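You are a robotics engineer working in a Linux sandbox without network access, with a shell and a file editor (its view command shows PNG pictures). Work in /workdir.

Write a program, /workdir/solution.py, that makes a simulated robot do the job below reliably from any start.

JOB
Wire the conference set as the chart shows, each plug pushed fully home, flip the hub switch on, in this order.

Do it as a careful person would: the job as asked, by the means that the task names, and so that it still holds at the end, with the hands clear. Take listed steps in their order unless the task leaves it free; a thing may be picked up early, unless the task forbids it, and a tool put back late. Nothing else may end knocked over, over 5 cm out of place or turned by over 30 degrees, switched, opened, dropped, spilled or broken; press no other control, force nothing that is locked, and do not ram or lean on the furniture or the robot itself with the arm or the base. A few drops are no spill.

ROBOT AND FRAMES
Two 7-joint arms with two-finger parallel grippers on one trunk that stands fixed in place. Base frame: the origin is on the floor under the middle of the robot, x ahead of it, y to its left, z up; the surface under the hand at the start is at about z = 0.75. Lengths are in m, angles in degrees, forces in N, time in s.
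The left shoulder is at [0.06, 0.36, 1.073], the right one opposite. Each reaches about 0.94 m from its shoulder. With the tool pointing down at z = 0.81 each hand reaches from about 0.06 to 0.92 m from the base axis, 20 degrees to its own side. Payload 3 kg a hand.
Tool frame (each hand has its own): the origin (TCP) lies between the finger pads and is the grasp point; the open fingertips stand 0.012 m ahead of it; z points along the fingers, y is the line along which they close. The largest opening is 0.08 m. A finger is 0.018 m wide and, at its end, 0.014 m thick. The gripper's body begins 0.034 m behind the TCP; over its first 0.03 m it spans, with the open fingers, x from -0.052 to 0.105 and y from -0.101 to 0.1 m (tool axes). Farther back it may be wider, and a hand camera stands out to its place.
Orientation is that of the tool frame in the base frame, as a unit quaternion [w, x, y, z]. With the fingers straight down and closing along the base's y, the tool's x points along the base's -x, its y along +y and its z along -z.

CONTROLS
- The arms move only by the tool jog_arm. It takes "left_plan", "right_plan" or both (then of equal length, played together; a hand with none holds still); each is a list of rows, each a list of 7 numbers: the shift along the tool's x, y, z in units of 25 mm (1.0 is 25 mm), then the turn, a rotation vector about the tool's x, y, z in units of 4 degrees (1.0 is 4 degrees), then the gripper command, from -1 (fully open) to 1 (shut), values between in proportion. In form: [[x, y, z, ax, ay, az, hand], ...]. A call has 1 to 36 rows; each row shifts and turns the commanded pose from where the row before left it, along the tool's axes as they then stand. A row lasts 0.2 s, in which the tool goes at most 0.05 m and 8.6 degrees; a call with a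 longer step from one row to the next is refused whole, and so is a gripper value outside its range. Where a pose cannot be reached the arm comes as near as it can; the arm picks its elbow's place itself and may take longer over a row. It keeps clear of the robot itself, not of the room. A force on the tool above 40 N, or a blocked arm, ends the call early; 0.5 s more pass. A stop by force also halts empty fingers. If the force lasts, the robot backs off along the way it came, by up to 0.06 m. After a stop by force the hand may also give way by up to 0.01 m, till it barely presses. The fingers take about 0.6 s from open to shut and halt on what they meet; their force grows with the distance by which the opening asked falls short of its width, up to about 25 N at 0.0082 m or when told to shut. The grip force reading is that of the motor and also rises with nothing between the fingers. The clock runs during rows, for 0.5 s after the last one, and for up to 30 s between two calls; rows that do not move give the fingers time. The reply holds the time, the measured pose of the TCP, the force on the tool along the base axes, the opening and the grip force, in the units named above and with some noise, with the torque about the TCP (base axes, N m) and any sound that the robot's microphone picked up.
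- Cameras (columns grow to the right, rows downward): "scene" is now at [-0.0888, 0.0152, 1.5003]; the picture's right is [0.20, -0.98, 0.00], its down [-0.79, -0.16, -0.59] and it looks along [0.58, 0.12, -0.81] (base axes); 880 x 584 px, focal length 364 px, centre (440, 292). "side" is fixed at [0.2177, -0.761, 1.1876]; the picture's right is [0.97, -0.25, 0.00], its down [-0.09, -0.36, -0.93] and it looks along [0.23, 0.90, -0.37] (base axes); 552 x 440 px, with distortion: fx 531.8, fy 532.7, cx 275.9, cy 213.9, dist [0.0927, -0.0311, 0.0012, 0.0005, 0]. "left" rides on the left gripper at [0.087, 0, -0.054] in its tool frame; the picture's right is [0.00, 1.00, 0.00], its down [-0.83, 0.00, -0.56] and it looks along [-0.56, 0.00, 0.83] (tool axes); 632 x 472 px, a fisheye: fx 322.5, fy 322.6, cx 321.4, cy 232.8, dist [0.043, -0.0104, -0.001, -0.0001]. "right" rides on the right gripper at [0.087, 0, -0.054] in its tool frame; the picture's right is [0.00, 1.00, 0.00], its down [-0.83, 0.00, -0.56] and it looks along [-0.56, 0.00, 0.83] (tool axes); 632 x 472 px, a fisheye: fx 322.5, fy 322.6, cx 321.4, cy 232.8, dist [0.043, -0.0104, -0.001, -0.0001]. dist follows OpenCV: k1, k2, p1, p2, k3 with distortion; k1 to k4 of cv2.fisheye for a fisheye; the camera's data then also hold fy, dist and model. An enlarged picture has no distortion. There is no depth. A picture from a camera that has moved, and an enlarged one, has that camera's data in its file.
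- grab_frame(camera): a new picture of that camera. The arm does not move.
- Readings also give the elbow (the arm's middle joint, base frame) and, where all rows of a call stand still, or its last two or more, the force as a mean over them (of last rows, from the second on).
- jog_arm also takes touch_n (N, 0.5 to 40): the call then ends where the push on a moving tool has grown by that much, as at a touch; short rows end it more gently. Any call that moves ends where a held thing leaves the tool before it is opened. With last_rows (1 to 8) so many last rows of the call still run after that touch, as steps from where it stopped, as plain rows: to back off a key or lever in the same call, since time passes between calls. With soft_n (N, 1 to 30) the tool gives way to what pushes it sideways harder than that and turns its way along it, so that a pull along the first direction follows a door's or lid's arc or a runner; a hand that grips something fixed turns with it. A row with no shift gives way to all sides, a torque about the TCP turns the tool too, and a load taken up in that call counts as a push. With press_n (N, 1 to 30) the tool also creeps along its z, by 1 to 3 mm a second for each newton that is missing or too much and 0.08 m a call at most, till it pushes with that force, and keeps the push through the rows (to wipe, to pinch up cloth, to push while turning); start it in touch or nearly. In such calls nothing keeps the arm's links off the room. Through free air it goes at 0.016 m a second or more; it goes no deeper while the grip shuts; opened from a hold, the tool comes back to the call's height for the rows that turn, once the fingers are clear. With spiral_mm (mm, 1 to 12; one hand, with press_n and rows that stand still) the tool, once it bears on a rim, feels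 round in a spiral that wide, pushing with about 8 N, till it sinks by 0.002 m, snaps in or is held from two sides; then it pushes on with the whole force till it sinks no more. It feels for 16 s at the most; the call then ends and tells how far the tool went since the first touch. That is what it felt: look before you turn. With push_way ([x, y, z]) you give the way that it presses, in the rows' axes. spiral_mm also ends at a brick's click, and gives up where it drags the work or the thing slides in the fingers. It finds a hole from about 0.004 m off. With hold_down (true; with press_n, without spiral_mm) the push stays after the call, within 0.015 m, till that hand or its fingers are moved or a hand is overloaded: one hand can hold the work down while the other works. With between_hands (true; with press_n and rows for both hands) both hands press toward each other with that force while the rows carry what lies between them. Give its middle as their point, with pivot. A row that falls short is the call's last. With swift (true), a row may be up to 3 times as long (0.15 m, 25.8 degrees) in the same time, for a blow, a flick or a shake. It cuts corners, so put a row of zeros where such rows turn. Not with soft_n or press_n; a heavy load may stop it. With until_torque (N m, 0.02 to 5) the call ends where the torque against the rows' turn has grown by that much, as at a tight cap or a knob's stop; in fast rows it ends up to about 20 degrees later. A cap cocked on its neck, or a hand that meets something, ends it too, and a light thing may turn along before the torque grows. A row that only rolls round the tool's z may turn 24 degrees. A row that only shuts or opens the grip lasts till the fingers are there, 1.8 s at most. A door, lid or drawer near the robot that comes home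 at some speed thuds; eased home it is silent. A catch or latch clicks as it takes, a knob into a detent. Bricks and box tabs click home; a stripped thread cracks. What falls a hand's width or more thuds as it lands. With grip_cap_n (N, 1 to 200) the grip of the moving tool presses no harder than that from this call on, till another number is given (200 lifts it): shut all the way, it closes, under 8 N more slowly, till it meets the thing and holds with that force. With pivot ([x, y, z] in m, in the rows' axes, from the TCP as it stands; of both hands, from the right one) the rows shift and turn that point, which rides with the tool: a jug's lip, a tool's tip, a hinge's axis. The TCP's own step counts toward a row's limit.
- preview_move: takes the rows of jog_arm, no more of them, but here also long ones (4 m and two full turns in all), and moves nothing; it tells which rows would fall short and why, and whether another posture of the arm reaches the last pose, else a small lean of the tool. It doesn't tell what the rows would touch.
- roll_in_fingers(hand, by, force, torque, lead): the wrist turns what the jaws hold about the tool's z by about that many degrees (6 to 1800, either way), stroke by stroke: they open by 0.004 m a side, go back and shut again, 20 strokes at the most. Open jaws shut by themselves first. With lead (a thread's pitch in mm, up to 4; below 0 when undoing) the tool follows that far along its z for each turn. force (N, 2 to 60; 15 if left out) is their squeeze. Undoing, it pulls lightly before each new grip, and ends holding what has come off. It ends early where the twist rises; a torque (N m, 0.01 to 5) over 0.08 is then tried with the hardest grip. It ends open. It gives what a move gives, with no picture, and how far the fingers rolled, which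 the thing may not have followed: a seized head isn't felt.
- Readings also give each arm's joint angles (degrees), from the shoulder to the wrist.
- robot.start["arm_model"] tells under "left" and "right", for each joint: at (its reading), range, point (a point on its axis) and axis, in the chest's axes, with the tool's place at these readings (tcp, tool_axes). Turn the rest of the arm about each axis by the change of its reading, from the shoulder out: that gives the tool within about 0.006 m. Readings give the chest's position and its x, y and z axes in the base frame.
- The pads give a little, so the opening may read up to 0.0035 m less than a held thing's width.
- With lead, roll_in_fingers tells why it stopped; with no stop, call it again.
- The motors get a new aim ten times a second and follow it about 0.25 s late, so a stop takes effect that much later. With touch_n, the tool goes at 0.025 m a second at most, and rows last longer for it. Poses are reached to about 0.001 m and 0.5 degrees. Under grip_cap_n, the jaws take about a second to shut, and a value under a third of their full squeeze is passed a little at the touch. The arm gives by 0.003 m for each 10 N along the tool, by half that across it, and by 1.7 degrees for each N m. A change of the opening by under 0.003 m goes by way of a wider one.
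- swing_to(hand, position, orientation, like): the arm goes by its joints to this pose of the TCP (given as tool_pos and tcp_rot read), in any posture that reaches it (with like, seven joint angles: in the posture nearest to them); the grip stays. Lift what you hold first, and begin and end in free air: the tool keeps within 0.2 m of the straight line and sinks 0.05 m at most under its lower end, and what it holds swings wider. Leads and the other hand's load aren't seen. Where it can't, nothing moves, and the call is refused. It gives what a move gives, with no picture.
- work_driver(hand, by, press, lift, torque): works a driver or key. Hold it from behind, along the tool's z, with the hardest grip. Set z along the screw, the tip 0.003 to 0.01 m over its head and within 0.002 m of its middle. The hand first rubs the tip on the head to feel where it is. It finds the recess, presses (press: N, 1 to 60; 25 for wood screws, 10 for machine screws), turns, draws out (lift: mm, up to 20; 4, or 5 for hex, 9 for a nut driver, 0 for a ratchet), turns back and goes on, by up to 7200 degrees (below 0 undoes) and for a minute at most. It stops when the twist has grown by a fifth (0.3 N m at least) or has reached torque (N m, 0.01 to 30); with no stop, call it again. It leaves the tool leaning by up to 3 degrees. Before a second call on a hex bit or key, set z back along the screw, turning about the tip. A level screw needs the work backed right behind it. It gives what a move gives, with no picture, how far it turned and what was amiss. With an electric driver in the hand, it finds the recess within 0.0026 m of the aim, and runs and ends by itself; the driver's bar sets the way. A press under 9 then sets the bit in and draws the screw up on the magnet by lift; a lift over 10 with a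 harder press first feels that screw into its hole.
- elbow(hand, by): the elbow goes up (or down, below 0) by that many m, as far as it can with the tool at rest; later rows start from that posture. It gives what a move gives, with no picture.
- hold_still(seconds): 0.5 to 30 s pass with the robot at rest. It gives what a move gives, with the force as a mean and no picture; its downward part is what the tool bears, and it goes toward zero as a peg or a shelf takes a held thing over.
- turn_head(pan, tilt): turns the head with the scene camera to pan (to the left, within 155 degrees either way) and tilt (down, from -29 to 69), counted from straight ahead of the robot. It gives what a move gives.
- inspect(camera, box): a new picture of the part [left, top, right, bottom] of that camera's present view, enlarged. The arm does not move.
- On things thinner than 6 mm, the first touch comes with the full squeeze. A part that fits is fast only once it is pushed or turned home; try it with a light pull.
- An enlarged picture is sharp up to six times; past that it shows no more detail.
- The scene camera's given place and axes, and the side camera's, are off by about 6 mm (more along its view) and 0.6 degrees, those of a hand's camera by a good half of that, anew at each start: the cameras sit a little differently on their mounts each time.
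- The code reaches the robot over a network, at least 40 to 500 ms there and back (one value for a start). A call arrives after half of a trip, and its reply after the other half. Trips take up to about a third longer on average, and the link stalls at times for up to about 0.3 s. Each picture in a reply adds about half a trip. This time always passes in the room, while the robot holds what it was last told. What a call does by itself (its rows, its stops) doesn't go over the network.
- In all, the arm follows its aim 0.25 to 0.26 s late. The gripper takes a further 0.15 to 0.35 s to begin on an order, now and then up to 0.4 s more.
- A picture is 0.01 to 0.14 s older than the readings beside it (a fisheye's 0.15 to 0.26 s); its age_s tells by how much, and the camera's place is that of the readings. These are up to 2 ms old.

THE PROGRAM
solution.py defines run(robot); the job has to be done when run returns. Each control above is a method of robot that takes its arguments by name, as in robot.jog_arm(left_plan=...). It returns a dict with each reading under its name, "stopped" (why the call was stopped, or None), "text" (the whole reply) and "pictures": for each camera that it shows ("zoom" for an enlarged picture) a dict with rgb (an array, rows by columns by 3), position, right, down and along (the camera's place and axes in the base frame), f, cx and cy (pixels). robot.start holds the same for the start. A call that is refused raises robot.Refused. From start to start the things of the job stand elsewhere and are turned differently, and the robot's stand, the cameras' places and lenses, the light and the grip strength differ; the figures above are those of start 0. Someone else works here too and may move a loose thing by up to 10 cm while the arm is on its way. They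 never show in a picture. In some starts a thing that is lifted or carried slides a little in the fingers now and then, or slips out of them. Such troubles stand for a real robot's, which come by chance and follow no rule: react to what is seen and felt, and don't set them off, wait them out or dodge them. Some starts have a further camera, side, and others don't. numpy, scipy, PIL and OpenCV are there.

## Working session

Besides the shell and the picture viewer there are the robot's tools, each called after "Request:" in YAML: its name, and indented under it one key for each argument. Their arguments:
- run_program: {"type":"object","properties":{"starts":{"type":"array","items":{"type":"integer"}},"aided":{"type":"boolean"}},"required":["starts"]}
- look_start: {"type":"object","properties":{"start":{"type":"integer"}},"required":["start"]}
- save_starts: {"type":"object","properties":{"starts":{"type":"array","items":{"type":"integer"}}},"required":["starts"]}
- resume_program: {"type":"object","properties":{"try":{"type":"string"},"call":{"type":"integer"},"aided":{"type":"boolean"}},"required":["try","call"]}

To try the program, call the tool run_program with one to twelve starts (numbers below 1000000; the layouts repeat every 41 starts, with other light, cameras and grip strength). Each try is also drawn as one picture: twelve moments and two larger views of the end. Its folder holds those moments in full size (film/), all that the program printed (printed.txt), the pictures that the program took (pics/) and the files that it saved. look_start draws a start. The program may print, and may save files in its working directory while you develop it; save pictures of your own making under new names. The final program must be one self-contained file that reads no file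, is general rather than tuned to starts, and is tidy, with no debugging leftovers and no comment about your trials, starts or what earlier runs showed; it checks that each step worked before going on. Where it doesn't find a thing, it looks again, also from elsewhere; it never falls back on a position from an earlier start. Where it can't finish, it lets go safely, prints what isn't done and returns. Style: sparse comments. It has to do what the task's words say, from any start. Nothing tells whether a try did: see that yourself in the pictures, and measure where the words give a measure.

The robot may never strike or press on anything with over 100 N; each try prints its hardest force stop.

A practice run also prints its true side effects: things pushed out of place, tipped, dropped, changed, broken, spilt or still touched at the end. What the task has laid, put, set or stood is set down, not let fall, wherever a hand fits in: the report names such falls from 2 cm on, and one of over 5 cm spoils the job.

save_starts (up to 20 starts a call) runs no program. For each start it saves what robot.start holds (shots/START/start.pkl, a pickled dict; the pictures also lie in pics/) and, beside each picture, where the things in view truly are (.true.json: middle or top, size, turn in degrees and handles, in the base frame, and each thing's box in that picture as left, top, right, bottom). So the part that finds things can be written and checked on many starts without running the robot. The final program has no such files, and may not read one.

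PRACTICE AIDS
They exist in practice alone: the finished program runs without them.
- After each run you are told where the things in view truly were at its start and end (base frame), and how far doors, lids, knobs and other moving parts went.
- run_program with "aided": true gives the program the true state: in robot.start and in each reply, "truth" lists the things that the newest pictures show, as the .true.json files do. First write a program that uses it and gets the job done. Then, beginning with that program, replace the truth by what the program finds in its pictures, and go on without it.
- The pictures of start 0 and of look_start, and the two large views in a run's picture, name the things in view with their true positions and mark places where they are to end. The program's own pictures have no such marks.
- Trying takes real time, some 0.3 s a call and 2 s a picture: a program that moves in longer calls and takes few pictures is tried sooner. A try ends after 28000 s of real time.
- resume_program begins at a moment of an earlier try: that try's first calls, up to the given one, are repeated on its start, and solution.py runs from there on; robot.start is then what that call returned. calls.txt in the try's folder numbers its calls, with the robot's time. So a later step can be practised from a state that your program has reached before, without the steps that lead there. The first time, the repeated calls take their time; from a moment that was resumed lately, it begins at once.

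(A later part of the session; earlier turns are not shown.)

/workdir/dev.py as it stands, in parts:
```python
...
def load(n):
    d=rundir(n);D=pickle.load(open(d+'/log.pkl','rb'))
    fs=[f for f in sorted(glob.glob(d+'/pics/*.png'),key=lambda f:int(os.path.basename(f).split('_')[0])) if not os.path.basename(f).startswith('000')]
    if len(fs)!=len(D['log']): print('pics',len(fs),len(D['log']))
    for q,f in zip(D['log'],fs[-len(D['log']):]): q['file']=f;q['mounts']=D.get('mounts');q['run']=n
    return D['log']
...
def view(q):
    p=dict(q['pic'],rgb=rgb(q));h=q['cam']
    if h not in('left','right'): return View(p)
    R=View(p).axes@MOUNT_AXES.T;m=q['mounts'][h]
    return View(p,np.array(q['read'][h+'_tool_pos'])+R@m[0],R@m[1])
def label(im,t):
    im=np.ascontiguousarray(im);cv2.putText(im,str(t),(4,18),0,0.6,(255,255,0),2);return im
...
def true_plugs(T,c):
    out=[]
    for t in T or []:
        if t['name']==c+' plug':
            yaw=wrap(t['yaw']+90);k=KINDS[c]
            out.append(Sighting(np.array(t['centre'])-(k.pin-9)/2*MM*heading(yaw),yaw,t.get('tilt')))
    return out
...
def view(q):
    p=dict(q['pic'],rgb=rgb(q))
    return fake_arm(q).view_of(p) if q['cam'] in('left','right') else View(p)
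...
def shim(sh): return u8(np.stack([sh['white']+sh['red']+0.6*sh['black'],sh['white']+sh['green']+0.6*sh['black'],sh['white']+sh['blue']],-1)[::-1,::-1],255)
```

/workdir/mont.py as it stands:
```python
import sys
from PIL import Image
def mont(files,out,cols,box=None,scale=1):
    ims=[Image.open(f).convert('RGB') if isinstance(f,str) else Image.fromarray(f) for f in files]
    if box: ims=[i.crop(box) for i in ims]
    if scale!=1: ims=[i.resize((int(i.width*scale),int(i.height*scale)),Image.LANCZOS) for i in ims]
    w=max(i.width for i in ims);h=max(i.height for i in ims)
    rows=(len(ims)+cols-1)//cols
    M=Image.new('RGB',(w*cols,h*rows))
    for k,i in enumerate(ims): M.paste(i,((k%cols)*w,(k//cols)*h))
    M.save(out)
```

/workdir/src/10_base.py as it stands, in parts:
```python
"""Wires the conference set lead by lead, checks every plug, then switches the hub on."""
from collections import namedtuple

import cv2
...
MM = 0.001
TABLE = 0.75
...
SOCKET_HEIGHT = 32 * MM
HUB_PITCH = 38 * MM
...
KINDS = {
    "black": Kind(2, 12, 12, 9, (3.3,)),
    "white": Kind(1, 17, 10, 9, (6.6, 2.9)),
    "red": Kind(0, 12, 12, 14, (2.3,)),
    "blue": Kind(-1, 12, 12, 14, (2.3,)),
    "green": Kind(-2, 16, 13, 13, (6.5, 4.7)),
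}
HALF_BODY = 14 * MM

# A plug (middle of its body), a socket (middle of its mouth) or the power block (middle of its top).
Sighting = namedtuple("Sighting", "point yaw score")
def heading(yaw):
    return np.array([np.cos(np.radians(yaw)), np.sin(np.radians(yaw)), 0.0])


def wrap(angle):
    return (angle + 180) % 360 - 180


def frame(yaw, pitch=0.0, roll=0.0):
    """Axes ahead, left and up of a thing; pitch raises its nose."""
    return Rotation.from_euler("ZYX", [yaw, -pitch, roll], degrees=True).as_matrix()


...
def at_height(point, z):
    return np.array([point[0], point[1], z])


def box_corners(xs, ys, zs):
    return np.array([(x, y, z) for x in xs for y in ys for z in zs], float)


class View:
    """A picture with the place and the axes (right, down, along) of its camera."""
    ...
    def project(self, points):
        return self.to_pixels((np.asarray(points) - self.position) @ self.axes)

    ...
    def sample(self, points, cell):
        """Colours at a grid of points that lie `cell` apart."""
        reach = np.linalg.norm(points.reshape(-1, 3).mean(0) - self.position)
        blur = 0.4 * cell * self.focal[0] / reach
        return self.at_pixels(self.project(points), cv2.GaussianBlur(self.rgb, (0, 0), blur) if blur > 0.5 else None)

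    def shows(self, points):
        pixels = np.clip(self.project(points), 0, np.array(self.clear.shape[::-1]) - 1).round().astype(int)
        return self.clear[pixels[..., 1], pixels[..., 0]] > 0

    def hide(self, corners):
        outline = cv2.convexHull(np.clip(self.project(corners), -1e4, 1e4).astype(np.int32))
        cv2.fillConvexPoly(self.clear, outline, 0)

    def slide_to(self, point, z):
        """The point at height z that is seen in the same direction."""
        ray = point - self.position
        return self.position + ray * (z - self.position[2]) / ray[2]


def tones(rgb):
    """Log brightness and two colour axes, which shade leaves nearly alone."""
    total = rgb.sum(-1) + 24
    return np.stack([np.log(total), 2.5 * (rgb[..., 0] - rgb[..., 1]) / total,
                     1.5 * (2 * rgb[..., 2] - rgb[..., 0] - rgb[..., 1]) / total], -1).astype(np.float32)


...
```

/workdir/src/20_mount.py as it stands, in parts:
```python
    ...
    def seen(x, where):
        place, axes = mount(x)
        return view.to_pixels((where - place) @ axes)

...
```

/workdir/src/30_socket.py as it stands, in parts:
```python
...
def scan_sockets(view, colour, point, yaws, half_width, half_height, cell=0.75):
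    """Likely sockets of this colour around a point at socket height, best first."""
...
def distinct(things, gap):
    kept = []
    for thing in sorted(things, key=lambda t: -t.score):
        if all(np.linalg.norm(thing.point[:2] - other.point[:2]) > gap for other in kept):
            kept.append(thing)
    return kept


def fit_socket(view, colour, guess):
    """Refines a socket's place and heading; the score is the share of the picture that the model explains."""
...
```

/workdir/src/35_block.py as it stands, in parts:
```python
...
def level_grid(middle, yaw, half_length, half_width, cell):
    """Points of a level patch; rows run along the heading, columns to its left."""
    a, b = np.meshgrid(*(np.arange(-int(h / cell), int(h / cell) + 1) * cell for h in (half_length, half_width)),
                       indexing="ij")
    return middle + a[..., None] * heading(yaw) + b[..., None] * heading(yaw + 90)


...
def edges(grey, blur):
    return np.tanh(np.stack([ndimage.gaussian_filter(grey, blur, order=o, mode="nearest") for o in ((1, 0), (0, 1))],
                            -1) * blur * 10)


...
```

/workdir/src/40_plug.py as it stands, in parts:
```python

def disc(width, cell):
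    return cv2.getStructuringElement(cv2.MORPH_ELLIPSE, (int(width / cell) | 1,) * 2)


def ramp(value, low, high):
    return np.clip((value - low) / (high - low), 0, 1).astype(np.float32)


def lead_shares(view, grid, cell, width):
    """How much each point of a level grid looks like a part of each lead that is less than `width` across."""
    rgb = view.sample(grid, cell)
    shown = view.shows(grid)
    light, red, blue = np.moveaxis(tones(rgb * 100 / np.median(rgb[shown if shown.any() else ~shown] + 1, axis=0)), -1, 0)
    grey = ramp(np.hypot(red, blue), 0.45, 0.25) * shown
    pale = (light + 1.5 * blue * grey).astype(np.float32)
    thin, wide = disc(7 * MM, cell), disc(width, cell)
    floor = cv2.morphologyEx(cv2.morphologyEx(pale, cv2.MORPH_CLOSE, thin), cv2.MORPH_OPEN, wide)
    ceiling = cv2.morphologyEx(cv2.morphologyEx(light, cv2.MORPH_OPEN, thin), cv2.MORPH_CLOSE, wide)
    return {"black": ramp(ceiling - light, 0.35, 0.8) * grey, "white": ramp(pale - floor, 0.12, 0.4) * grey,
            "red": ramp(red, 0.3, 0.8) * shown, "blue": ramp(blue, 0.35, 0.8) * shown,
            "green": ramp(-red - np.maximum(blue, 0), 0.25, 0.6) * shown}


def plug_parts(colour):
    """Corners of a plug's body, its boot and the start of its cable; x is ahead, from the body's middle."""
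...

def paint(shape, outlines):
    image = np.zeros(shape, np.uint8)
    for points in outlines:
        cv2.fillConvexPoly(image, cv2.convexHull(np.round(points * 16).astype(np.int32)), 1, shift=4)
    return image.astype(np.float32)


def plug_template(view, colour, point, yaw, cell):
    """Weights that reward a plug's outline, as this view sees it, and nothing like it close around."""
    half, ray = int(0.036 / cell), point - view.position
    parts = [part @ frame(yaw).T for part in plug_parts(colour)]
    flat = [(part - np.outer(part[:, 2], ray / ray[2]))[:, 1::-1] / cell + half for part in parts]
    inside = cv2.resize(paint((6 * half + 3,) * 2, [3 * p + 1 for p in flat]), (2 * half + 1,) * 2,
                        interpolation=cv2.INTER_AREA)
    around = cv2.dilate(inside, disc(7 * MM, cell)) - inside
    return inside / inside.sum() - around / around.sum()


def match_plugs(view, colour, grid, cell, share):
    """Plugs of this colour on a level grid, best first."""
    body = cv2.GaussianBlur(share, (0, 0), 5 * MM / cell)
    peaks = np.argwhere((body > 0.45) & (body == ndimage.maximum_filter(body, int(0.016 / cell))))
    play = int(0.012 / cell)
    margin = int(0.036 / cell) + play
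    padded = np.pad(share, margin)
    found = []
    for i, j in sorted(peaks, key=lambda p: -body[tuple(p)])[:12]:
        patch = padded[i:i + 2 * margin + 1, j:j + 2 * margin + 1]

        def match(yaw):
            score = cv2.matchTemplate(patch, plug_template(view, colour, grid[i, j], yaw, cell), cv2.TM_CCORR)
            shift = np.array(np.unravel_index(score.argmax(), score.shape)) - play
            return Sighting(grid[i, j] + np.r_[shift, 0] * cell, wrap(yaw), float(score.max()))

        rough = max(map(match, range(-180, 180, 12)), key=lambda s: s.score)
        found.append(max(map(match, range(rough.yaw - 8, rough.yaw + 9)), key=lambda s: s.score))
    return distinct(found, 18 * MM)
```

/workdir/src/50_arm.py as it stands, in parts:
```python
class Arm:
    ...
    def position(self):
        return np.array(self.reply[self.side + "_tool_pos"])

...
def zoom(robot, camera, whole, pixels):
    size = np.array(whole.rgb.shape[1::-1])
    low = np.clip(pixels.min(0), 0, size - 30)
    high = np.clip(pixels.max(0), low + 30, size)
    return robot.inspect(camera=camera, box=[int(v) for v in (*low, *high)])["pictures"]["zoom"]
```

View /workdir/v/a.png

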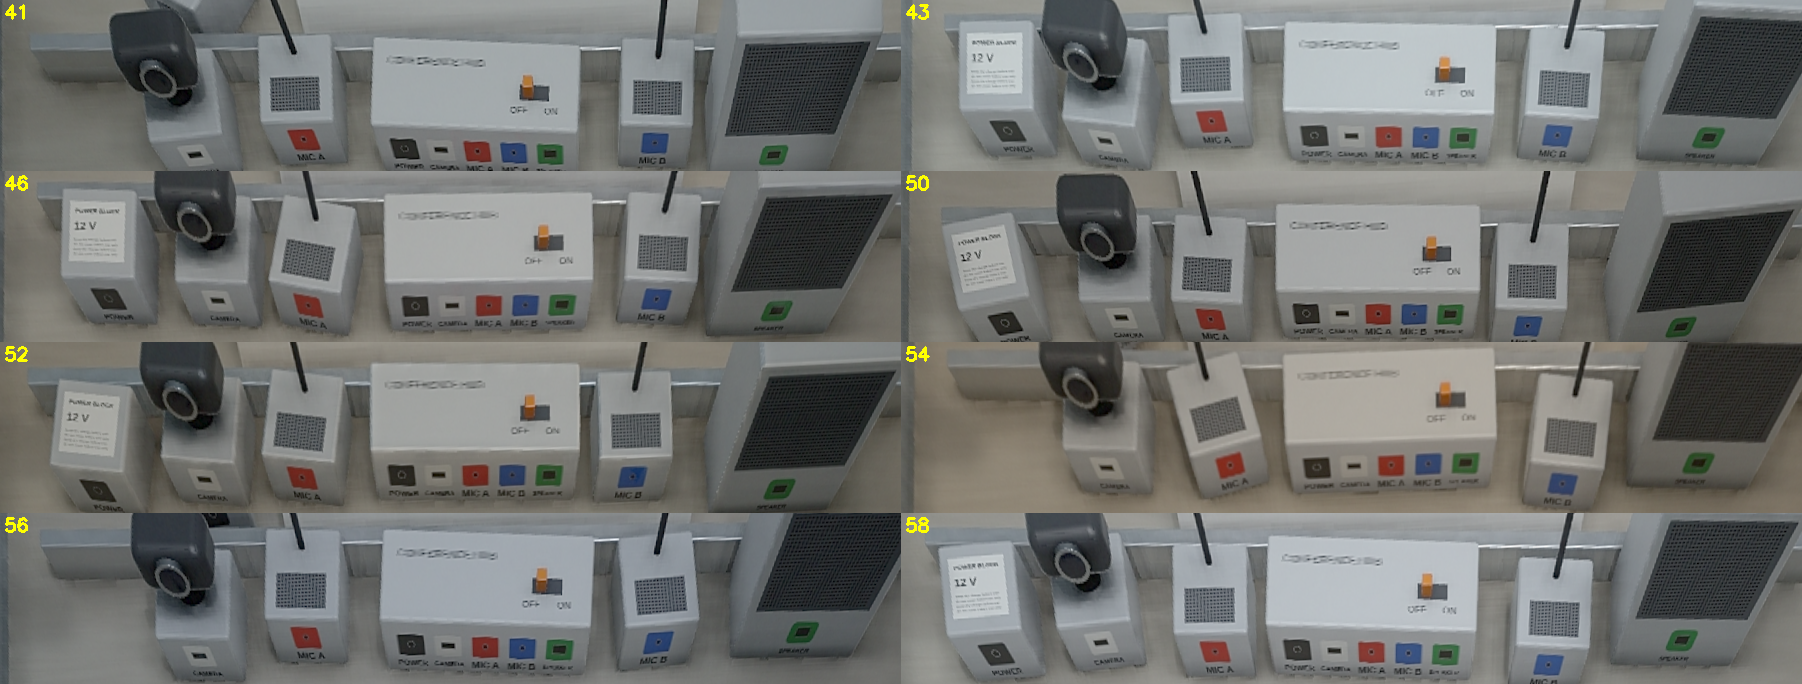

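```bash
cd /workdir && cat >> src/40_plug.py <<'E'


def likeness(rgb, colour):
    """Rises where a picture passes from its surroundings onto a plug of this colour."""
    light, red, blue = np.moveaxis(tones(rgb), -1, 0)
    return {"black": -light, "white": 2 * light + 3 * np.minimum(blue, 0.15), "red": red, "blue": blue,
            "green": -red}[colour]


def fit_plug(view, colour, guess, reach, turns):
    """Refines a level plug's place and heading by its outline; the score is the share of the outline seen."""
    best = guess
    for cell in (0.7 * MM, 0.3 * MM):
        middle, yaws, best = best.point, best.yaw + turns, best._replace(score=-1.0)
        half = int(0.032 / cell)
        grid = level_grid(middle, 0, reach + 0.032, reach + 0.032, cell)
        image = edges(1.5 * likeness(view.sample(grid, cell), colour), 1.0) * view.shows(grid)[..., None]
        for yaw in yaws:
            parts = [view.slide_to(middle + part @ frame(yaw).T, middle[2]) for part in plug_parts(colour)[:2]]
            shape = paint(2 * half + 1, [(part - middle)[:, 1::-1] / cell + half for part in parts])
            template = edges(0.1 * shape, 1.0)
            score = cv2.matchTemplate(image, template, cv2.TM_CCORR) / np.abs(template).sum()
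            i, j = np.unravel_index(score.argmax(), score.shape)
            if score[i, j] > best.score:
                best = Sighting(grid[i + half, j + half], wrap(yaw), float(score[i, j]))
        reach, turns = 2 * MM, np.arange(-3, 3.1, 0.5)
    return best
E
python - <<'E'
import re
p='/workdir/src/40_plug.py';s=open(p).read()
s=s.replace('''def paint(shape, outlines):
    image = np.zeros(shape, np.uint8)
    for points in outlines:
        cv2.fillConvexPoly(image, cv2.convexHull(np.round(points * 16).astype(np.int32)), 1, shift=4)
    return image.astype(np.float32)
''','''def paint(size, outlines):
    image = np.zeros((3 * size, 3 * size), np.float32)
    for points in outlines:
        cv2.fillConvexPoly(image, cv2.convexHull(np.round(48 * points + 16).astype(np.int32)), 1, shift=4)
    return cv2.resize(image, (size, size), interpolation=cv2.INTER_AREA)
''')
s=s.replace('''    half, ray = int(0.036 / cell), point - view.position
    parts = [part @ frame(yaw).T for part in plug_parts(colour)]
    flat = [(part - np.outer(part[:, 2], ray / ray[2]))[:, 1::-1] / cell + half for part in parts]
    inside = cv2.resize(paint((6 * half + 3,) * 2, [3 * p + 1 for p in flat]), (2 * half + 1,) * 2,
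                        interpolation=cv2.INTER_AREA)
''','''    inside = silhouette(view, plug_parts(colour), point, yaw, cell)
''')
s=s.replace('''def paint(size, outlines):
    image = np.zeros((3 * size, 3 * size), np.float32)
    for points in outlines:
        cv2.fillConvexPoly(image, cv2.convexHull(np.round(48 * points + 16).astype(np.int32)), 1, shift=4)
    return cv2.resize(image, (size, size), interpolation=cv2.INTER_AREA)
''','''def silhouette(view, parts, point, yaw, cell):
    """What a level plug covers, in this view, of the level grid around its middle."""
    half = int(PLUG_RADIUS / cell)
    image = np.zeros((6 * half + 3,) * 2, np.float32)
    for part in parts:
        cells = (view.slide_to(point + part @ frame(yaw).T, point[2]) - point)[:, 1::-1] / cell + half
        cv2.fillConvexPoly(image, cv2.convexHull(np.round(48 * cells + 16).astype(np.int32)), 1, shift=4)
    return cv2.resize(image, (2 * half + 1,) * 2, interpolation=cv2.INTER_AREA)
''')
s=s.replace("margin = int(0.036 / cell) + play","margin = int(PLUG_RADIUS / cell) + play")
s=s.replace('''        half = int(0.032 / cell)
        grid = level_grid(middle, 0, reach + 0.032, reach + 0.032, cell)''','''        half = int(PLUG_RADIUS / cell)
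        grid = level_grid(middle, 0, reach + PLUG_RADIUS, reach + PLUG_RADIUS, cell)''')
s=s.replace('''            parts = [view.slide_to(middle + part @ frame(yaw).T, middle[2]) for part in plug_parts(colour)[:2]]
            shape = paint(2 * half + 1, [(part - middle)[:, 1::-1] / cell + half for part in parts])
            template = edges(0.1 * shape, 1.0)
''','''            template = edges(0.1 * silhouette(view, plug_parts(colour)[:2], middle, yaw, cell), 1.0)
''')
open(p,'w').write(s)
p='/workdir/src/10_base.py';s=open(p).read()
s=s.replace("HALF_BODY = 14 * MM\n","HALF_BODY = 14 * MM\nPLUG_RADIUS = 36 * MM\n")
s=s.replace("ray * (z - self.position[2]) / ray[2]","ray * (z - self.position[2]) / ray[..., 2:]")
open(p,'w').write(s)
E
cat > t2.py <<'E'
exec(open('dev.py').read())
Q=[q for d in sorted(glob.glob('runs/009_*'))+['runs/007_start3','runs/006_start3','runs/005_start3'] for q in load(d)]
out={}
for q in Q:
    if q['tag'].startswith('hover'):
        c=q['tag'].split()[1];v=view(q);P=true_plugs(q['truth'],c);tp=np.array(q['read'][q['cam']+'_tool_pos'])
        p=min(P,key=lambda p:np.linalg.norm(p.point[:2]-tp[:2]));t0=time.time()
        g=Sighting(at_height(p.point+[.0083,.0071,0],0.75+KINDS[c].height/2*MM),p.yaw+5,0)
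        f=fit_plug(v,c,g,0.02,np.arange(-12,13,4));t=time.time()-t0
        f2=fit_plug(v,c,g,0.02,180+np.arange(-12,13,4))
        f3=fit_plug(v,c,g._replace(point=g.point-0.05*heading(p.yaw)),0.02,np.arange(-12,13,4))
        e=((f.point-p.point)@frame(p.yaw)*1000)
        out.setdefault(c,[]).append('%.1f %.1f %.1f %.2f/%.2f/%.2f'%(e[0],e[1],f.yaw-p.yaw,f.score,f2.score,f3.score))
for c in out: print(c,' | '.join(out[c]))
print(t)
E
python t2.py
```

```text
black -0.2 0.5 -1.5 0.66/0.54/0.44 | -0.6 0.7 -1.0 0.63/0.56/0.56 | -1.3 1.5 0.0 0.58/0.46/0.45 | -0.8 0.9 -1.0 0.67/0.57/0.50 | -0.9 0.6 -1.0 0.58/0.45/0.44 | -0.7 1.1 0.5 0.64/0.58/0.50 | -1.7 1.6 -1.0 0.70/0.57/0.46 | -1.2 0.6 -0.5 0.64/0.46/0.49 | -0.7 0.2 -1.5 0.69/0.54/0.50
white 4.4 0.1 1.5 0.64/0.47/0.31 | 4.2 0.1 2.0 0.64/0.44/0.38 | 3.9 -0.1 1.5 0.56/0.45/0.33 | 3.7 -0.1 1.0 0.61/0.41/0.33 | 4.0 0.4 -1.0 0.64/0.41/0.57 | 4.2 0.7 0.0 0.59/0.43/0.22 | 5.7 0.4 -1.0 0.60/0.42/0.30 | 3.8 0.2 0.5 0.62/0.43/0.47 | 4.1 -0.7 -1.0 0.59/0.31/0.30 | 2.5 -0.9 -1.0 0.60/0.41/0.32 | 5.2 -0.0 1.5 0.60/0.52/0.45 | 3.9 -0.7 0.5 0.55/0.39/0.47 | -0.1 0.0 -0.5 0.65/0.48/0.44 | 2.0 -0.6 -0.5 0.63/0.48/0.42 | 3.9 0.9 0.0 0.62/0.43/0.27 | 1.9 -0.3 -0.5 0.55/0.41/0.32 | 3.8 -0.2 -0.5 0.58/0.44/0.35
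green -0.4 -0.5 -0.5 0.61/0.47/0.28 | -0.7 0.5 2.0 0.63/0.50/0.28 | 0.4 -0.3 1.0 0.67/0.53/0.31 | -0.1 0.1 0.0 0.63/0.48/0.27 | 0.6 0.1 0.0 0.63/0.50/0.26 | -0.3 -0.3 0.0 0.66/0.52/0.24 | 0.1 -0.3 -0.5 0.62/0.47/0.19 | 0.2 0.5 -0.5 0.64/0.49/0.24 | -0.6 -0.3 0.5 0.63/0.49/0.22
red -0.1 -0.2 -0.5 0.74/0.51/0.31 | 0.5 -0.4 -0.5 0.74/0.57/0.25 | 0.5 0.5 1.0 0.62/0.41/0.24 | 0.3 -0.1 0.0 0.72/0.53/0.32
blue 0.2 0.1 0.5 0.73/0.50/0.27 | 1.9 0.2 0.0 0.63/0.48/0.30
0.11434412002563477
```

```bash
cd /workdir && cat > t2.py <<'E'
exec(open('dev.py').read())
Q=[q for d in sorted(glob.glob('runs/009_*'))+['runs/007_start3','runs/006_start3','runs/005_start3'] for q in load(d) if q['tag'].startswith('hover')]
def likeness(rgb, colour):
    light, red, blue = np.moveaxis(tones(rgb), -1, 0)
    return {"black": -light, "white": WG * light + WB * blue, "red": red, "blue": blue,"green": -red}[colour]
def fit_plug(view, colour, guess, reach, turns):
    best = guess
    for cell in (0.7 * MM, 0.3 * MM):
        middle, yaws, best = best.point, best.yaw + turns, best._replace(score=-1.0)
        half = int(PLUG_RADIUS / cell)
        grid = level_grid(middle, 0, reach + PLUG_RADIUS, reach + PLUG_RADIUS, cell)
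        L=likeness(view.sample(grid, cell), colour)
        L=L-HP*cv2.GaussianBlur(L,(0,0),3)
        image = edges(G * L, 1.0) * view.shows(grid)[..., None]
        for yaw in yaws:
            template = edges(0.1 * silhouette(view, plug_parts(colour)[:2], middle, yaw, cell), 1.0)
            score = cv2.matchTemplate(image, template, cv2.TM_CCORR) / np.abs(template).sum()
            i, j = np.unravel_index(score.argmax(), score.shape)
            if score[i, j] > best.score:
                best = Sighting(grid[i + half, j + half], wrap(yaw), float(score[i, j]))
        reach, turns = 3 * MM, np.arange(-3, 3.1, 0.5)
    return best
V=[view(q) for q in Q]
for G,WG,WB,HP in [(1.5,2,0,0),(0.6,2.5,0,0),(1.0,2.5,0,1),(2,2.5,0,1),(1.0,2.5,1.5,1)]:
  out={}
  for q,v in zip(Q,V):
        c=q['tag'].split()[1];P=true_plugs(q['truth'],c);tp=np.array(q['read'][q['cam']+'_tool_pos'])
        p=min(P,key=lambda p:np.linalg.norm(p.point[:2]-tp[:2]));t0=time.time()
        g=Sighting(at_height(p.point+[.0083,.0071,0],0.75+KINDS[c].height/2*MM),p.yaw+5,0)
        f=fit_plug(v,c,g,0.02,np.arange(-12,13,4));t=time.time()-t0
        f2=fit_plug(v,c,g,0.02,180+np.arange(-12,13,4))
        f3=fit_plug(v,c,g._replace(point=g.point-0.065*heading(p.yaw)),0.02,np.arange(-12,13,4))
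        e=((f.point-p.point)@frame(p.yaw)*1000)
        out.setdefault(c if c in('black','white') else 'col',[]).append((e[0],e[1],f.yaw-p.yaw,f.score,f.score-f2.score,f3.score))
  print(G,WG,WB,HP)
  for c in out: o=np.array(out[c]);print('  ',c,o.min(0).round(2),o.max(0).round(2))
E
python t2.py
```

```text
1.5 2 0 0
   black [-1.75  0.18 -1.5   0.58  0.06  0.37] [-0.17  1.61  0.5   0.7   0.18  0.46]
   white [ 1.57 -0.94 -1.    0.5   0.08  0.28] [5.71 0.88 1.5  0.61 0.24 0.56]
   col [-0.66 -0.5  -0.5   0.61  0.13  0.25] [1.87 0.46 2.   0.74 0.23 0.31]
0.6 2.5 0 0
   black [-1.75  0.18 -1.5   0.4   0.05  0.23] [-0.17  1.61 -0.5   0.51  0.13  0.29]
   white [ 1.57 -0.94 -1.    0.46  0.09  0.25] [4.9  0.76 1.   0.58 0.16 0.43]
   col [-0.88 -0.77 -0.5   0.39  0.09  0.21] [2.13 0.46 2.   0.58 0.2  0.25]
1.0 2.5 0 1
   black [-1.53  0.18 -7.    0.16  0.01  0.07] [-0.17  1.38  0.    0.3   0.1   0.21]
   white [ 0.25 -0.94 -1.    0.29  0.06  0.23] [3.41 0.8  0.5  0.44 0.15 0.3 ]
   col [-0.88 -0.64 -1.    0.18  0.04  0.17] [2.99 0.33 1.5  0.37 0.07 0.21]
2 2.5 0 1
   black [-1.65  0.18 -1.5   0.25  0.04  0.09] [-0.34  1.66  0.    0.37  0.11  0.25]
   white [ 0.25 -0.87 -1.5   0.28  0.03  0.08] [5.71 0.76 0.5  0.43 0.17 0.35]
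   col [-0.88 -0.64 -1.    0.21  0.06  0.21] [3.4  0.7  2.5  0.46 0.11 0.25]
1.0 2.5 1.5 1
   black [-1.53  0.18 -7.    0.16  0.01  0.07] [-0.17  1.38  0.    0.3   0.1   0.21]
   white [ 0.25 -0.93 -1.    0.3   0.07  0.23] [3.41 0.8  0.5  0.45 0.17 0.3 ]
   col [-0.88 -0.64 -1.    0.18  0.04  0.17] [2.99 0.33 1.5  0.37 0.07 0.21]
```

```bash
cd /workdir && cat > t2.py <<'E'
exec(open('dev.py').read())
Q=[q for d in sorted(glob.glob('runs/009_*'))+['runs/007_start3','runs/006_start3','runs/005_start3'] for q in load(d) if q['tag'].startswith('hover')]
def likeness(rgb, colour):
    light, red, blue = np.moveaxis(tones(rgb), -1, 0)
    return {"black": -light, "white": WG * light + WB * blue, "red": red, "blue": blue,"green": -red}[colour]
def fit_plug(view, colour, guess, reach, turns):
    best = guess
    for cell,rear in ((0.7 * MM,-1), (0.3 * MM,REAR)):
        middle, yaws, best = best.point, best.yaw + turns, best._replace(score=-1.0)
        half = int(PLUG_RADIUS / cell)
        grid = level_grid(middle, 0, reach + PLUG_RADIUS, reach + PLUG_RADIUS, cell)
        near = level_grid(np.zeros(3), 0, PLUG_RADIUS, PLUG_RADIUS, cell)
        L=likeness(view.sample(grid, cell), colour)
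        image = edges(G * L, 1.0) * view.shows(grid)[..., None]
        for yaw in yaws:
            template = edges(0.1 * silhouette(view, plug_parts(colour)[:2], middle, yaw, cell), 1.0)*(near@heading(yaw)>rear)[...,None]
            score = cv2.matchTemplate(image, template, cv2.TM_CCORR) / np.abs(template).sum()
            i, j = np.unravel_index(score.argmax(), score.shape)
            if score[i, j] > best.score:
                best = Sighting(grid[i + half, j + half], wrap(yaw), float(score[i, j]))
        reach, turns = 6 * MM, np.arange(-3, 3.1, 0.5)
    return best
V=[view(q) for q in Q]
for G,WG,WB,REAR in [(1,2,0,-0.009),(0.5,2.5,0,-0.009),(1,2,1.5,-0.009),(2,2,0,-0.009)]:
  out={}
  for q,v in zip(Q,V):
        c=q['tag'].split()[1];P=true_plugs(q['truth'],c);tp=np.array(q['read'][q['cam']+'_tool_pos'])
        p=min(P,key=lambda p:np.linalg.norm(p.point[:2]-tp[:2]));t0=time.time()
        g=Sighting(at_height(p.point+[.0083,.0071,0],0.75+KINDS[c].height/2*MM),p.yaw+5,0)
        f=fit_plug(v,c,g,0.02,np.arange(-12,13,4));t=time.time()-t0
        f2=fit_plug(v,c,g,0.02,180+np.arange(-12,13,4))
        f3=fit_plug(v,c,g._replace(point=g.point-0.065*heading(p.yaw)),0.02,np.arange(-12,13,4))
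        e=((f.point-p.point)@frame(p.yaw)*1000)
        out.setdefault(c if c in('black','white') else 'col',[]).append((e[0],e[1],f.yaw-p.yaw,f.score,f.score-f2.score,f3.score))
  print(G,WG,WB,REAR)
  for c in out: o=np.array(out[c]);print('  ',c,o.min(0).round(2),o.max(0).round(2))
  print(np.array(out['white'])[:,0].round(1))
E
python t2.py
```

```text
1 2 0 -0.009
   black [-1.75  0.18 -6.    0.55  0.05  0.3 ] [-0.17  1.61  0.5   0.65  0.13  0.42]
   white [-1.09 -0.89 -1.    0.66 -0.04  0.31] [0.06 0.81 1.5  0.78 0.24 0.62]
   col [-4.46 -0.4  -0.5   0.61  0.03  0.33] [0.04 0.46 3.   0.8  0.25 0.4 ]
[-0.2 -0.4 -0.7 -0.8 -1.1 -0.7 -0.1 -0.9 -0.4 -0.8 -0.9 -1.  -0.5 -0.3 -0.4  0.1 -0.9]
0.5 2.5 0 -0.009
   black [-1.75  0.18 -6.    0.4   0.05  0.18] [-0.17  1.61  0.5   0.48  0.11  0.28]
   white [-1.09 -0.89 -1.    0.57 -0.03  0.3 ] [0.06 0.81 1.   0.72 0.07 0.52]
   col [-4.05 -0.63 -0.5   0.42  0.03  0.25] [0.19 0.46 3.   0.63 0.2  0.33]
[-0.2 -0.4 -0.5 -0.8 -1.1 -0.7 -0.  -0.9 -0.1 -0.7 -0.9 -1.  -0.7 -0.2 -0.4  0.1 -0.9]
1 2 1.5 -0.009
   black [-1.75  0.18 -6.    0.55  0.05  0.3 ] [-0.17  1.61  0.5   0.65  0.13  0.42]
   white [-1.09 -0.89 -1.    0.68 -0.03  0.31] [0.06 0.81 1.5  0.8  0.08 0.62]
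   col [-4.46 -0.4  -0.5   0.61  0.03  0.33] [0.04 0.46 3.   0.8  0.25 0.4 ]
[-0.2 -0.4 -0.7 -0.8 -1.1 -0.6 -0.1 -0.8 -0.4 -0.7 -0.9 -0.9 -0.5 -0.2 -0.4  0.1 -0.9]
2 2 0 -0.009
   black [-1.75  0.33 -4.5   0.68  0.04  0.43] [-0.17  1.61  0.5   0.79  0.12  0.52]
   white [-1.09 -0.89 -1.    0.7  -0.04  0.37] [-0.08  0.81  1.5   0.85  0.38  0.75]
   col [-4.54 -0.42 -0.5   0.68  0.03  0.3 ] [0.01 0.46 3.   0.9  0.29 0.44]
[-0.2 -0.4 -0.7 -1.1 -1.1 -0.7 -0.1 -1.  -0.3 -0.8 -0.9 -1.  -0.5 -0.3 -0.4 -0.2 -0.9]
```

```bash
cd /workdir && python - <<'E'
p='/workdir/src/40_plug.py';s=open(p).read()
s=s[:s.index('def likeness')]+'''def likeness(rgb, colour):
    """Rises where a picture passes from its surroundings onto a plug of this colour."""
    light, red, blue = np.moveaxis(tones(rgb), -1, 0)
    return {"black": -1.5 * light, "white": 2 * light, "red": red, "blue": blue, "green": -red}[colour]


def fit_plug(view, colour, guess, reach):
    """Refines a level plug's place and heading by its outline and scores it by its colour."""
    best, turns = guess, np.arange(-16, 17, 4)
    # The shaded back of a white plug can't be told from the table.
    for cell, rear in ((0.7 * MM, -1), (0.3 * MM, -9 * MM if colour == "white" else -1)):
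        middle, yaws, best = best.point, best.yaw + turns, best._replace(score=-1.0)
        near = level_grid(np.zeros(3), 0, PLUG_RADIUS, PLUG_RADIUS, cell)
        grid = level_grid(middle, 0, reach + PLUG_RADIUS, reach + PLUG_RADIUS, cell)
        image = edges(likeness(view.sample(grid, cell), colour), 1.0) * view.shows(grid)[..., None]
        for yaw in yaws:
            template = edges(0.1 * silhouette(view, plug_parts(colour)[:2], middle, yaw, cell), 1.0)
            template[near @ heading(yaw) < rear] = 0
            score = cv2.matchTemplate(image, template, cv2.TM_CCORR) / np.abs(template).sum()
            i, j = np.unravel_index(score.argmax(), score.shape)
            if score[i, j] > best.score:
                best = Sighting(grid[i + len(near) // 2, j + len(near) // 2], wrap(yaw), score[i, j])
        reach, turns = 7 * MM, np.arange(-3, 3.1, 0.5)
    share = lead_shares(view, level_grid(best.point, 0, PLUG_RADIUS, PLUG_RADIUS, MM), MM)[colour]
    return best._replace(score=float((share * plug_template(view, colour, best.point, best.yaw, MM)).sum()))
'''
s=s.replace('def lead_shares(view, grid, cell, width):\n    """How much each point of a level grid looks like a part of each lead that is less than `width` across."""','def lead_shares(view, grid, cell):\n    """How much each point of a level grid looks like a part of each lead."""').replace("disc(width, cell)\n    floor","disc(30 * MM, cell)\n    floor")
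s=s.replace("ramp(ceiling - light, 0.35, 0.8)","ramp(ceiling - light, B0, B1)")
open(p,'w').write(s)
E
cat > t2.py <<'E'
exec(open('dev.py').read())
A=[q for d in sorted(glob.glob('runs/009_*'))+['runs/007_start3','runs/006_start3','runs/005_start3'] for q in load(d)]
Q=[q for q in A if q['tag'].startswith('hover')]
V=[view(q) for q in Q]
for B0,B1 in [(0.35,0.8),(0.5,0.9),(0.6,1.0)]:
  out={}
  for q,v in zip(Q,V):
        c=q['tag'].split()[1];P=true_plugs(q['truth'],c);tp=np.array(q['read'][q['cam']+'_tool_pos'])
        if B0>0.4 and c!='black': continue
        p=min(P,key=lambda p:np.linalg.norm(p.point[:2]-tp[:2]));t0=time.time()
        g=Sighting(at_height(p.point+[.0083,.0071,0],0.75+KINDS[c].height/2*MM),p.yaw+5,0)
        f=fit_plug(v,c,g,0.02);t=time.time()-t0
        f2=fit_plug(v,c,g._replace(yaw=g.yaw+180),0.02)
        f3=fit_plug(v,c,g._replace(point=g.point-0.065*heading(p.yaw)),0.02)
        e=((f.point-p.point)@frame(p.yaw)*1000)
        out.setdefault(c if c in('black','white') else 'col',[]).append((e[0],e[1],f.yaw-p.yaw,f.score,f.score-f2.score,f3.score))
  print(B0,B1)
  for c in out: o=np.array(out[c]);print('  ',c,o.min(0).round(2),o.max(0).round(2))
  sc=[]
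  for q in A:
    if q['tag']=='scene' and q['pic']['f']>600:
        v=view(q);g=level_grid(np.array([0.43,0.03,0.756]),0,0.15,0.5,1.5*MM);sh=lead_shares(v,g,1.5*MM);sc+=[round(f.score,2) for f in match_plugs(v,'black',g,1.5*MM,sh['black'])[:3]]
  print(sorted(sc))
E
python t2.py
```

```text
0.35 0.8
   black [-1.75  0.18 -1.5   0.51 -0.02  0.36] [-0.17  1.61  0.5   0.74  0.1   0.56]
   white [-1.09 -0.89 -1.    0.65  0.08 -0.07] [0.06 0.81 1.5  0.81 0.68 0.58]
   col [-0.73 -0.5  -0.5   0.73  0.08  0.14] [2.13 0.46 2.   0.86 0.21 0.18]
[0.15, 0.23, 0.33, 0.7, 0.7, 0.7, 0.71, 0.71, 0.73, 0.73, 0.73, 0.75, 0.77, 0.77, 0.77, 0.78, 0.78, 0.78, 0.78, 0.79, 0.79, 0.8, 0.8, 0.8, 0.81, 0.81]
0.5 0.9
   black [-1.75  0.18 -1.5   0.58  0.    0.35] [-0.17  1.61  0.5   0.75  0.12  0.54]
[0.19, 0.65, 0.65, 0.66, 0.67, 0.67, 0.67, 0.67, 0.69, 0.73, 0.74, 0.74, 0.74, 0.75, 0.75, 0.75, 0.76, 0.76, 0.76, 0.76, 0.77, 0.78, 0.78, 0.79]
0.6 1.0
   black [-1.75  0.18 -1.5   0.63  0.02  0.33] [-0.17  1.61  0.5   0.75  0.13  0.52]
[0.57, 0.58, 0.58, 0.59, 0.59, 0.6, 0.64, 0.67, 0.67, 0.69, 0.69, 0.69, 0.7, 0.7, 0.71, 0.72, 0.72, 0.73, 0.73, 0.73, 0.73, 0.74, 0.76]
```

```bash
cd /workdir && sed -i 's/ramp(ceiling - light, B0, B1)/ramp(ceiling - light, 0.45, 0.9)/' src/40_plug.py && python - <<'E'
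p='/workdir/src/10_base.py';s=open(p).read()
s=s.replace("from collections import namedtuple\n","from collections import Counter, namedtuple\nfrom itertools import permutations, product\n")
open(p,'w').write(s)
E
cat > src/60_bench.py <<'E'
# Boxes in mm (ahead, left, up) from the table under a socket.
BASE = ((0, 88), (-38, 38), (0, 56))
MICROPHONE = [BASE, ((50, 80), (-6, 6), (56, 140)), ((28, 62), (-12, 12), (140, 197))]
DEVICE_SHAPES = {"black": [BASE], "white": [BASE, ((19, 70), (-37, 37), (66, 122)), ((11, 19), (-14, 14), (80, 108))],
                 "red": MICROPHONE, "blue": MICROPHONE, "green": [((0, 88), (-70, 70), (0, 150))]}
HUB_SHAPE = [((0, 88), (-103, 103), (0, 56)), ((30, 44), (-72, -48), (56, 72))]
SEATED_PLUG = ((-38, 0), (-9, 9), (25, 39))
SIDE_WALL = 0.517
ENDS = ("device", "hub")


class Bench:
    """Where the sockets, the loose plugs and the cables are."""

    def __init__(self, robot):
        self.robot = robot
        self.camera_error = np.zeros(6)
        self.whole = self.view = self.grid = self.hub = None
        self.devices, self.loose, self.cables = {}, {}, {}
        self.empty, self.plugged = set(), set()

    @property
    def middle(self):
        return self.hub.point[1] if self.hub else 0.0

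    def socket(self, colour, end):
        if end == "device":
            return self.devices.get(colour)
        return self.hub._replace(point=self.hub.point + KINDS[colour].slot * HUB_PITCH * heading(self.hub.yaw + 90))

    def set_socket(self, colour, end, socket):
        if end == "device":
            self.devices[colour] = socket
        else:
            self.hub = socket._replace(point=socket.point - KINDS[colour].slot * HUB_PITCH * heading(socket.yaw + 90))

    def open_ends(self, colour):
        return [end for end in ENDS if (colour, end) not in self.plugged]

    def solids(self):
        """Origin, axes and limits of each box that stands in the hand's way."""
        shapes = [(self.hub, HUB_SHAPE)] + [(socket, DEVICE_SHAPES[colour]) for colour, socket in self.devices.items()]
        shapes += [(self.socket(*port), [SEATED_PLUG]) for port in self.plugged]
        return [(at_height(socket.point, TABLE), frame(socket.yaw), np.array(box) * MM)
                for socket, boxes in shapes for box in boxes]

    def head_view(self, picture, error):
        view = View(picture)
        view.position = view.position + 8 * MM * error[:3]
        view.axes = Rotation.from_rotvec(0.01 * error[3:]).as_matrix() @ view.axes
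        return view

    def look(self):
        if self.whole is None:
            self.robot.turn_head(pan=3, tilt=52)
            self.whole = View(self.robot.grab_frame(camera="scene")["pictures"]["scene"])
        corners = box_corners((0.33, 0.68), (self.middle - 0.47, self.middle + 0.47), [TABLE])
        self.empty, self.loose = set(), {colour: [] for colour in KINDS}
        self.read(self.head_view(zoom(self.robot, "scene", self.whole, self.whole.project(corners)), self.camera_error))

    def read(self, view):
        self.read_sockets(view)
        if self.hub:
            self.view = view
            self.grid, shares, self.loose = self.read_leads(view)
            self.cables = {colour: long_parts(share) for colour, share in shares.items()}

    def read_sockets(self, view):
        found = {}
        for colour in KINDS:
            rough = [socket for x in (0.585, 0.5) for socket in scan_sockets(
                view, colour, np.array([x, self.middle, TABLE + SOCKET_HEIGHT]), [0], 0.56, 0.07, cell=1.0)]
            fits = [fit_socket(view, colour, socket) for socket in distinct(rough, 0.02)[:3] if socket.score > 0.72]
            found[colour] = [socket for socket in fits if socket.score > 0.82]
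        votes = [(colour, socket, socket.point - [0, KINDS[colour].slot * HUB_PITCH, 0])
                 for colour in KINDS for socket in found[colour]]
        rows = [{colour: socket for colour, socket, other in votes if np.linalg.norm(other - middle) < 0.025}
                for _, _, middle in votes if not self.hub or np.linalg.norm(middle - self.hub.point) < 0.105]
        row = max(rows, key=len, default={})
        if len(row) < (1 if self.hub else 3):
            row = {}
        for colour, socket in row.items():
            self.set_socket(colour, "hub", socket._replace(yaw=np.median([s.yaw for s in row.values()])))
            self.empty.add((colour, "hub"))
        for colour in KINDS:
            others = [socket for socket in found[colour] if socket is not row.get(colour)]
            if others and self.hub:
                self.set_socket(colour, "device", others[0])
                self.empty.add((colour, "device"))

    def read_leads(self, view):
        for origin, axes, box in self.solids():
            view.hide(origin + box_corners(*(box + [-3 * MM, 3 * MM])) @ axes.T)
        grid = level_grid(np.array([0.43, self.middle - 0.02, TABLE + 6 * MM]), 0, 0.18, 0.52, BENCH_CELL)
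        shares = lead_shares(view, grid, BENCH_CELL)
        return grid, shares, {colour: [plug for plug in match_plugs(view, colour, grid, BENCH_CELL, share)[:2]
                                       if plug.score > 0.45] for colour, share in shares.items()}

    def align(self, hand_views):
        """Corrects the head camera by the plugs that the hand cameras see too."""
        pairs = [(far.point, near.point) for view in hand_views for colour, plugs in self.read_leads(view)[2].items()
                 for near in plugs for far in self.loose[colour] if np.linalg.norm(near.point - far.point) < 0.035]
        if pairs:
            far, near = map(np.array, zip(*pairs))
            picture, pixels = self.view.picture, self.view.project(far)
            self.camera_error = least_squares(
                lambda x: np.r_[(self.head_view(picture, x).project(near) - pixels).ravel() / 3, x], np.zeros(6),
                loss="soft_l1").x
            self.read(self.head_view(picture, self.camera_error))


def long_parts(share):
    """A slightly widened mask of a lead, without specks."""
    labels, _ = ndimage.label(cv2.dilate(share, disc(10 * MM, BENCH_CELL)) > 0.4)
    areas = np.bincount(labels.ravel()) * BENCH_CELL ** 2
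    return (labels > 0) & (areas[labels] > 0.0007)


def on_grid(image, grid, points):
    """Values of an image over a level grid at these points."""
    cells = (points - grid[0, 0])[..., :2] / (grid[1, 0, 0] - grid[0, 0, 0])
    return ndimage.map_coordinates(image.astype(np.float32), np.moveaxis(cells, -1, 0), order=1)


E
sed -i 's/^SIDE_WALL = 0.517/SIDE_WALL = 0.517\nBENCH_CELL = 1.5 * MM/' src/60_bench.py
cat > t2.py <<'E'
exec(open('dev.py').read())
ims=[]
def err(b,T):
    e=[f.point[:2]-min(true_plugs(T,c),key=lambda p:np.linalg.norm(p.point-f.point)).point[:2] for c in KINDS for f in b.loose[c]]
    return '%d %s %.1f'%(len(e),(np.mean(e,0)*1000).round(1),np.abs(e).max()*1000)
for d in sorted(glob.glob('runs/009_*')):
    Q=load(d);q=[q for q in Q if q['tag']=='scene'][0]
    b=Bench(None);t0=time.time();b.read(view(q));t=time.time()-t0;e0=err(b,q['truth'])
    b.align([view(x) for x in Q if x['tag']=='survey'])
    sw=np.array([t for t in q['truth'] if t['name']=='hub switch'][0]['centre'])
    print(d[-2:],len(b.empty),e0,'->',err(b,q['truth']),((sw-b.hub.point)@frame(b.hub.yaw)*1000).round(1),round(b.hub.yaw,1),round(t,1))
    ims.append(shim({c:m*1.0 for c,m in b.cables.items()}))
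for r in ('runs/007_start3','runs/006_start3'):
  b=Bench(None)
  for q in load(r):
    if q['tag']=='scene': b.read(view(q));print(sorted(b.empty),err(b,q['truth']));ims.append(shim({c:m*1.0 for c,m in b.cables.items()}))
mont(ims,'v/a.png',3,scale=0.8)
E
python t2.py
```

```text
41 10 10 [-12.2   5. ] 14.0 -> 10 [ 1. -0.] 1.5 [ 36.1 -53.5  32. ] -2.4 1.1
43 10 10 [ 4.4 -8.6] 13.1 -> 10 [0.2 1.2] 2.9 [ 35.7 -55.3  32. ] -1.1 1.2
46 10 10 [ 4.3 -7. ] 7.6 -> 10 [1.  2.6] 3.0 [ 35.9 -56.   32. ] 0.9 1.2
50 10 10 [-14.2   4.1] 16.6 -> 10 [0.5 0.3] 1.7 [ 36.7 -54.2  32. ] 0.0 1.0
52 10 10 [-7.4  5.8] 8.6 -> 10 [ 1.  -1.4] 2.4 [ 35.4 -52.4  32. ] 0.3 1.1
54 10 10 [ 6.7 -8. ] 12.2 -> 10 [ 0.8 -1.3] 3.0 [ 36.3 -53.1  32. ] 2.3 1.3
56 10 10 [ 2.7 -7.1] 12.0 -> 10 [ 0.3 -1.2] 2.2 [ 35.5 -53.   32. ] -2.0 1.0
58 10 10 [-0.5  9.7] 12.5 -> 10 [-0.4  2.9] 4.0 [ 37.9 -57.2  32. ] -1.3 1.0
[('black', 'device'), ('black', 'hub'), ('blue', 'device'), ('blue', 'hub'), ('green', 'device'), ('green', 'hub'), ('red', 'device'), ('red', 'hub'), ('white', 'device'), ('white', 'hub')] 8 [ 7.9 -2.7] 9.0
[('black', 'device'), ('black', 'hub'), ('blue', 'device'), ('blue', 'hub'), ('green', 'device'), ('green', 'hub'), ('red', 'device'), ('red', 'hub'), ('white', 'device'), ('white', 'hub')] 6 [ 7.4 -2.4] 9.0
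[('black', 'device'), ('black', 'hub'), ('blue', 'device'), ('blue', 'hub'), ('green', 'device'), ('green', 'hub'), ('red', 'device'), ('red', 'hub'), ('white', 'device'), ('white', 'hub')] 8 [ 8.  -2.8] 10.5
```

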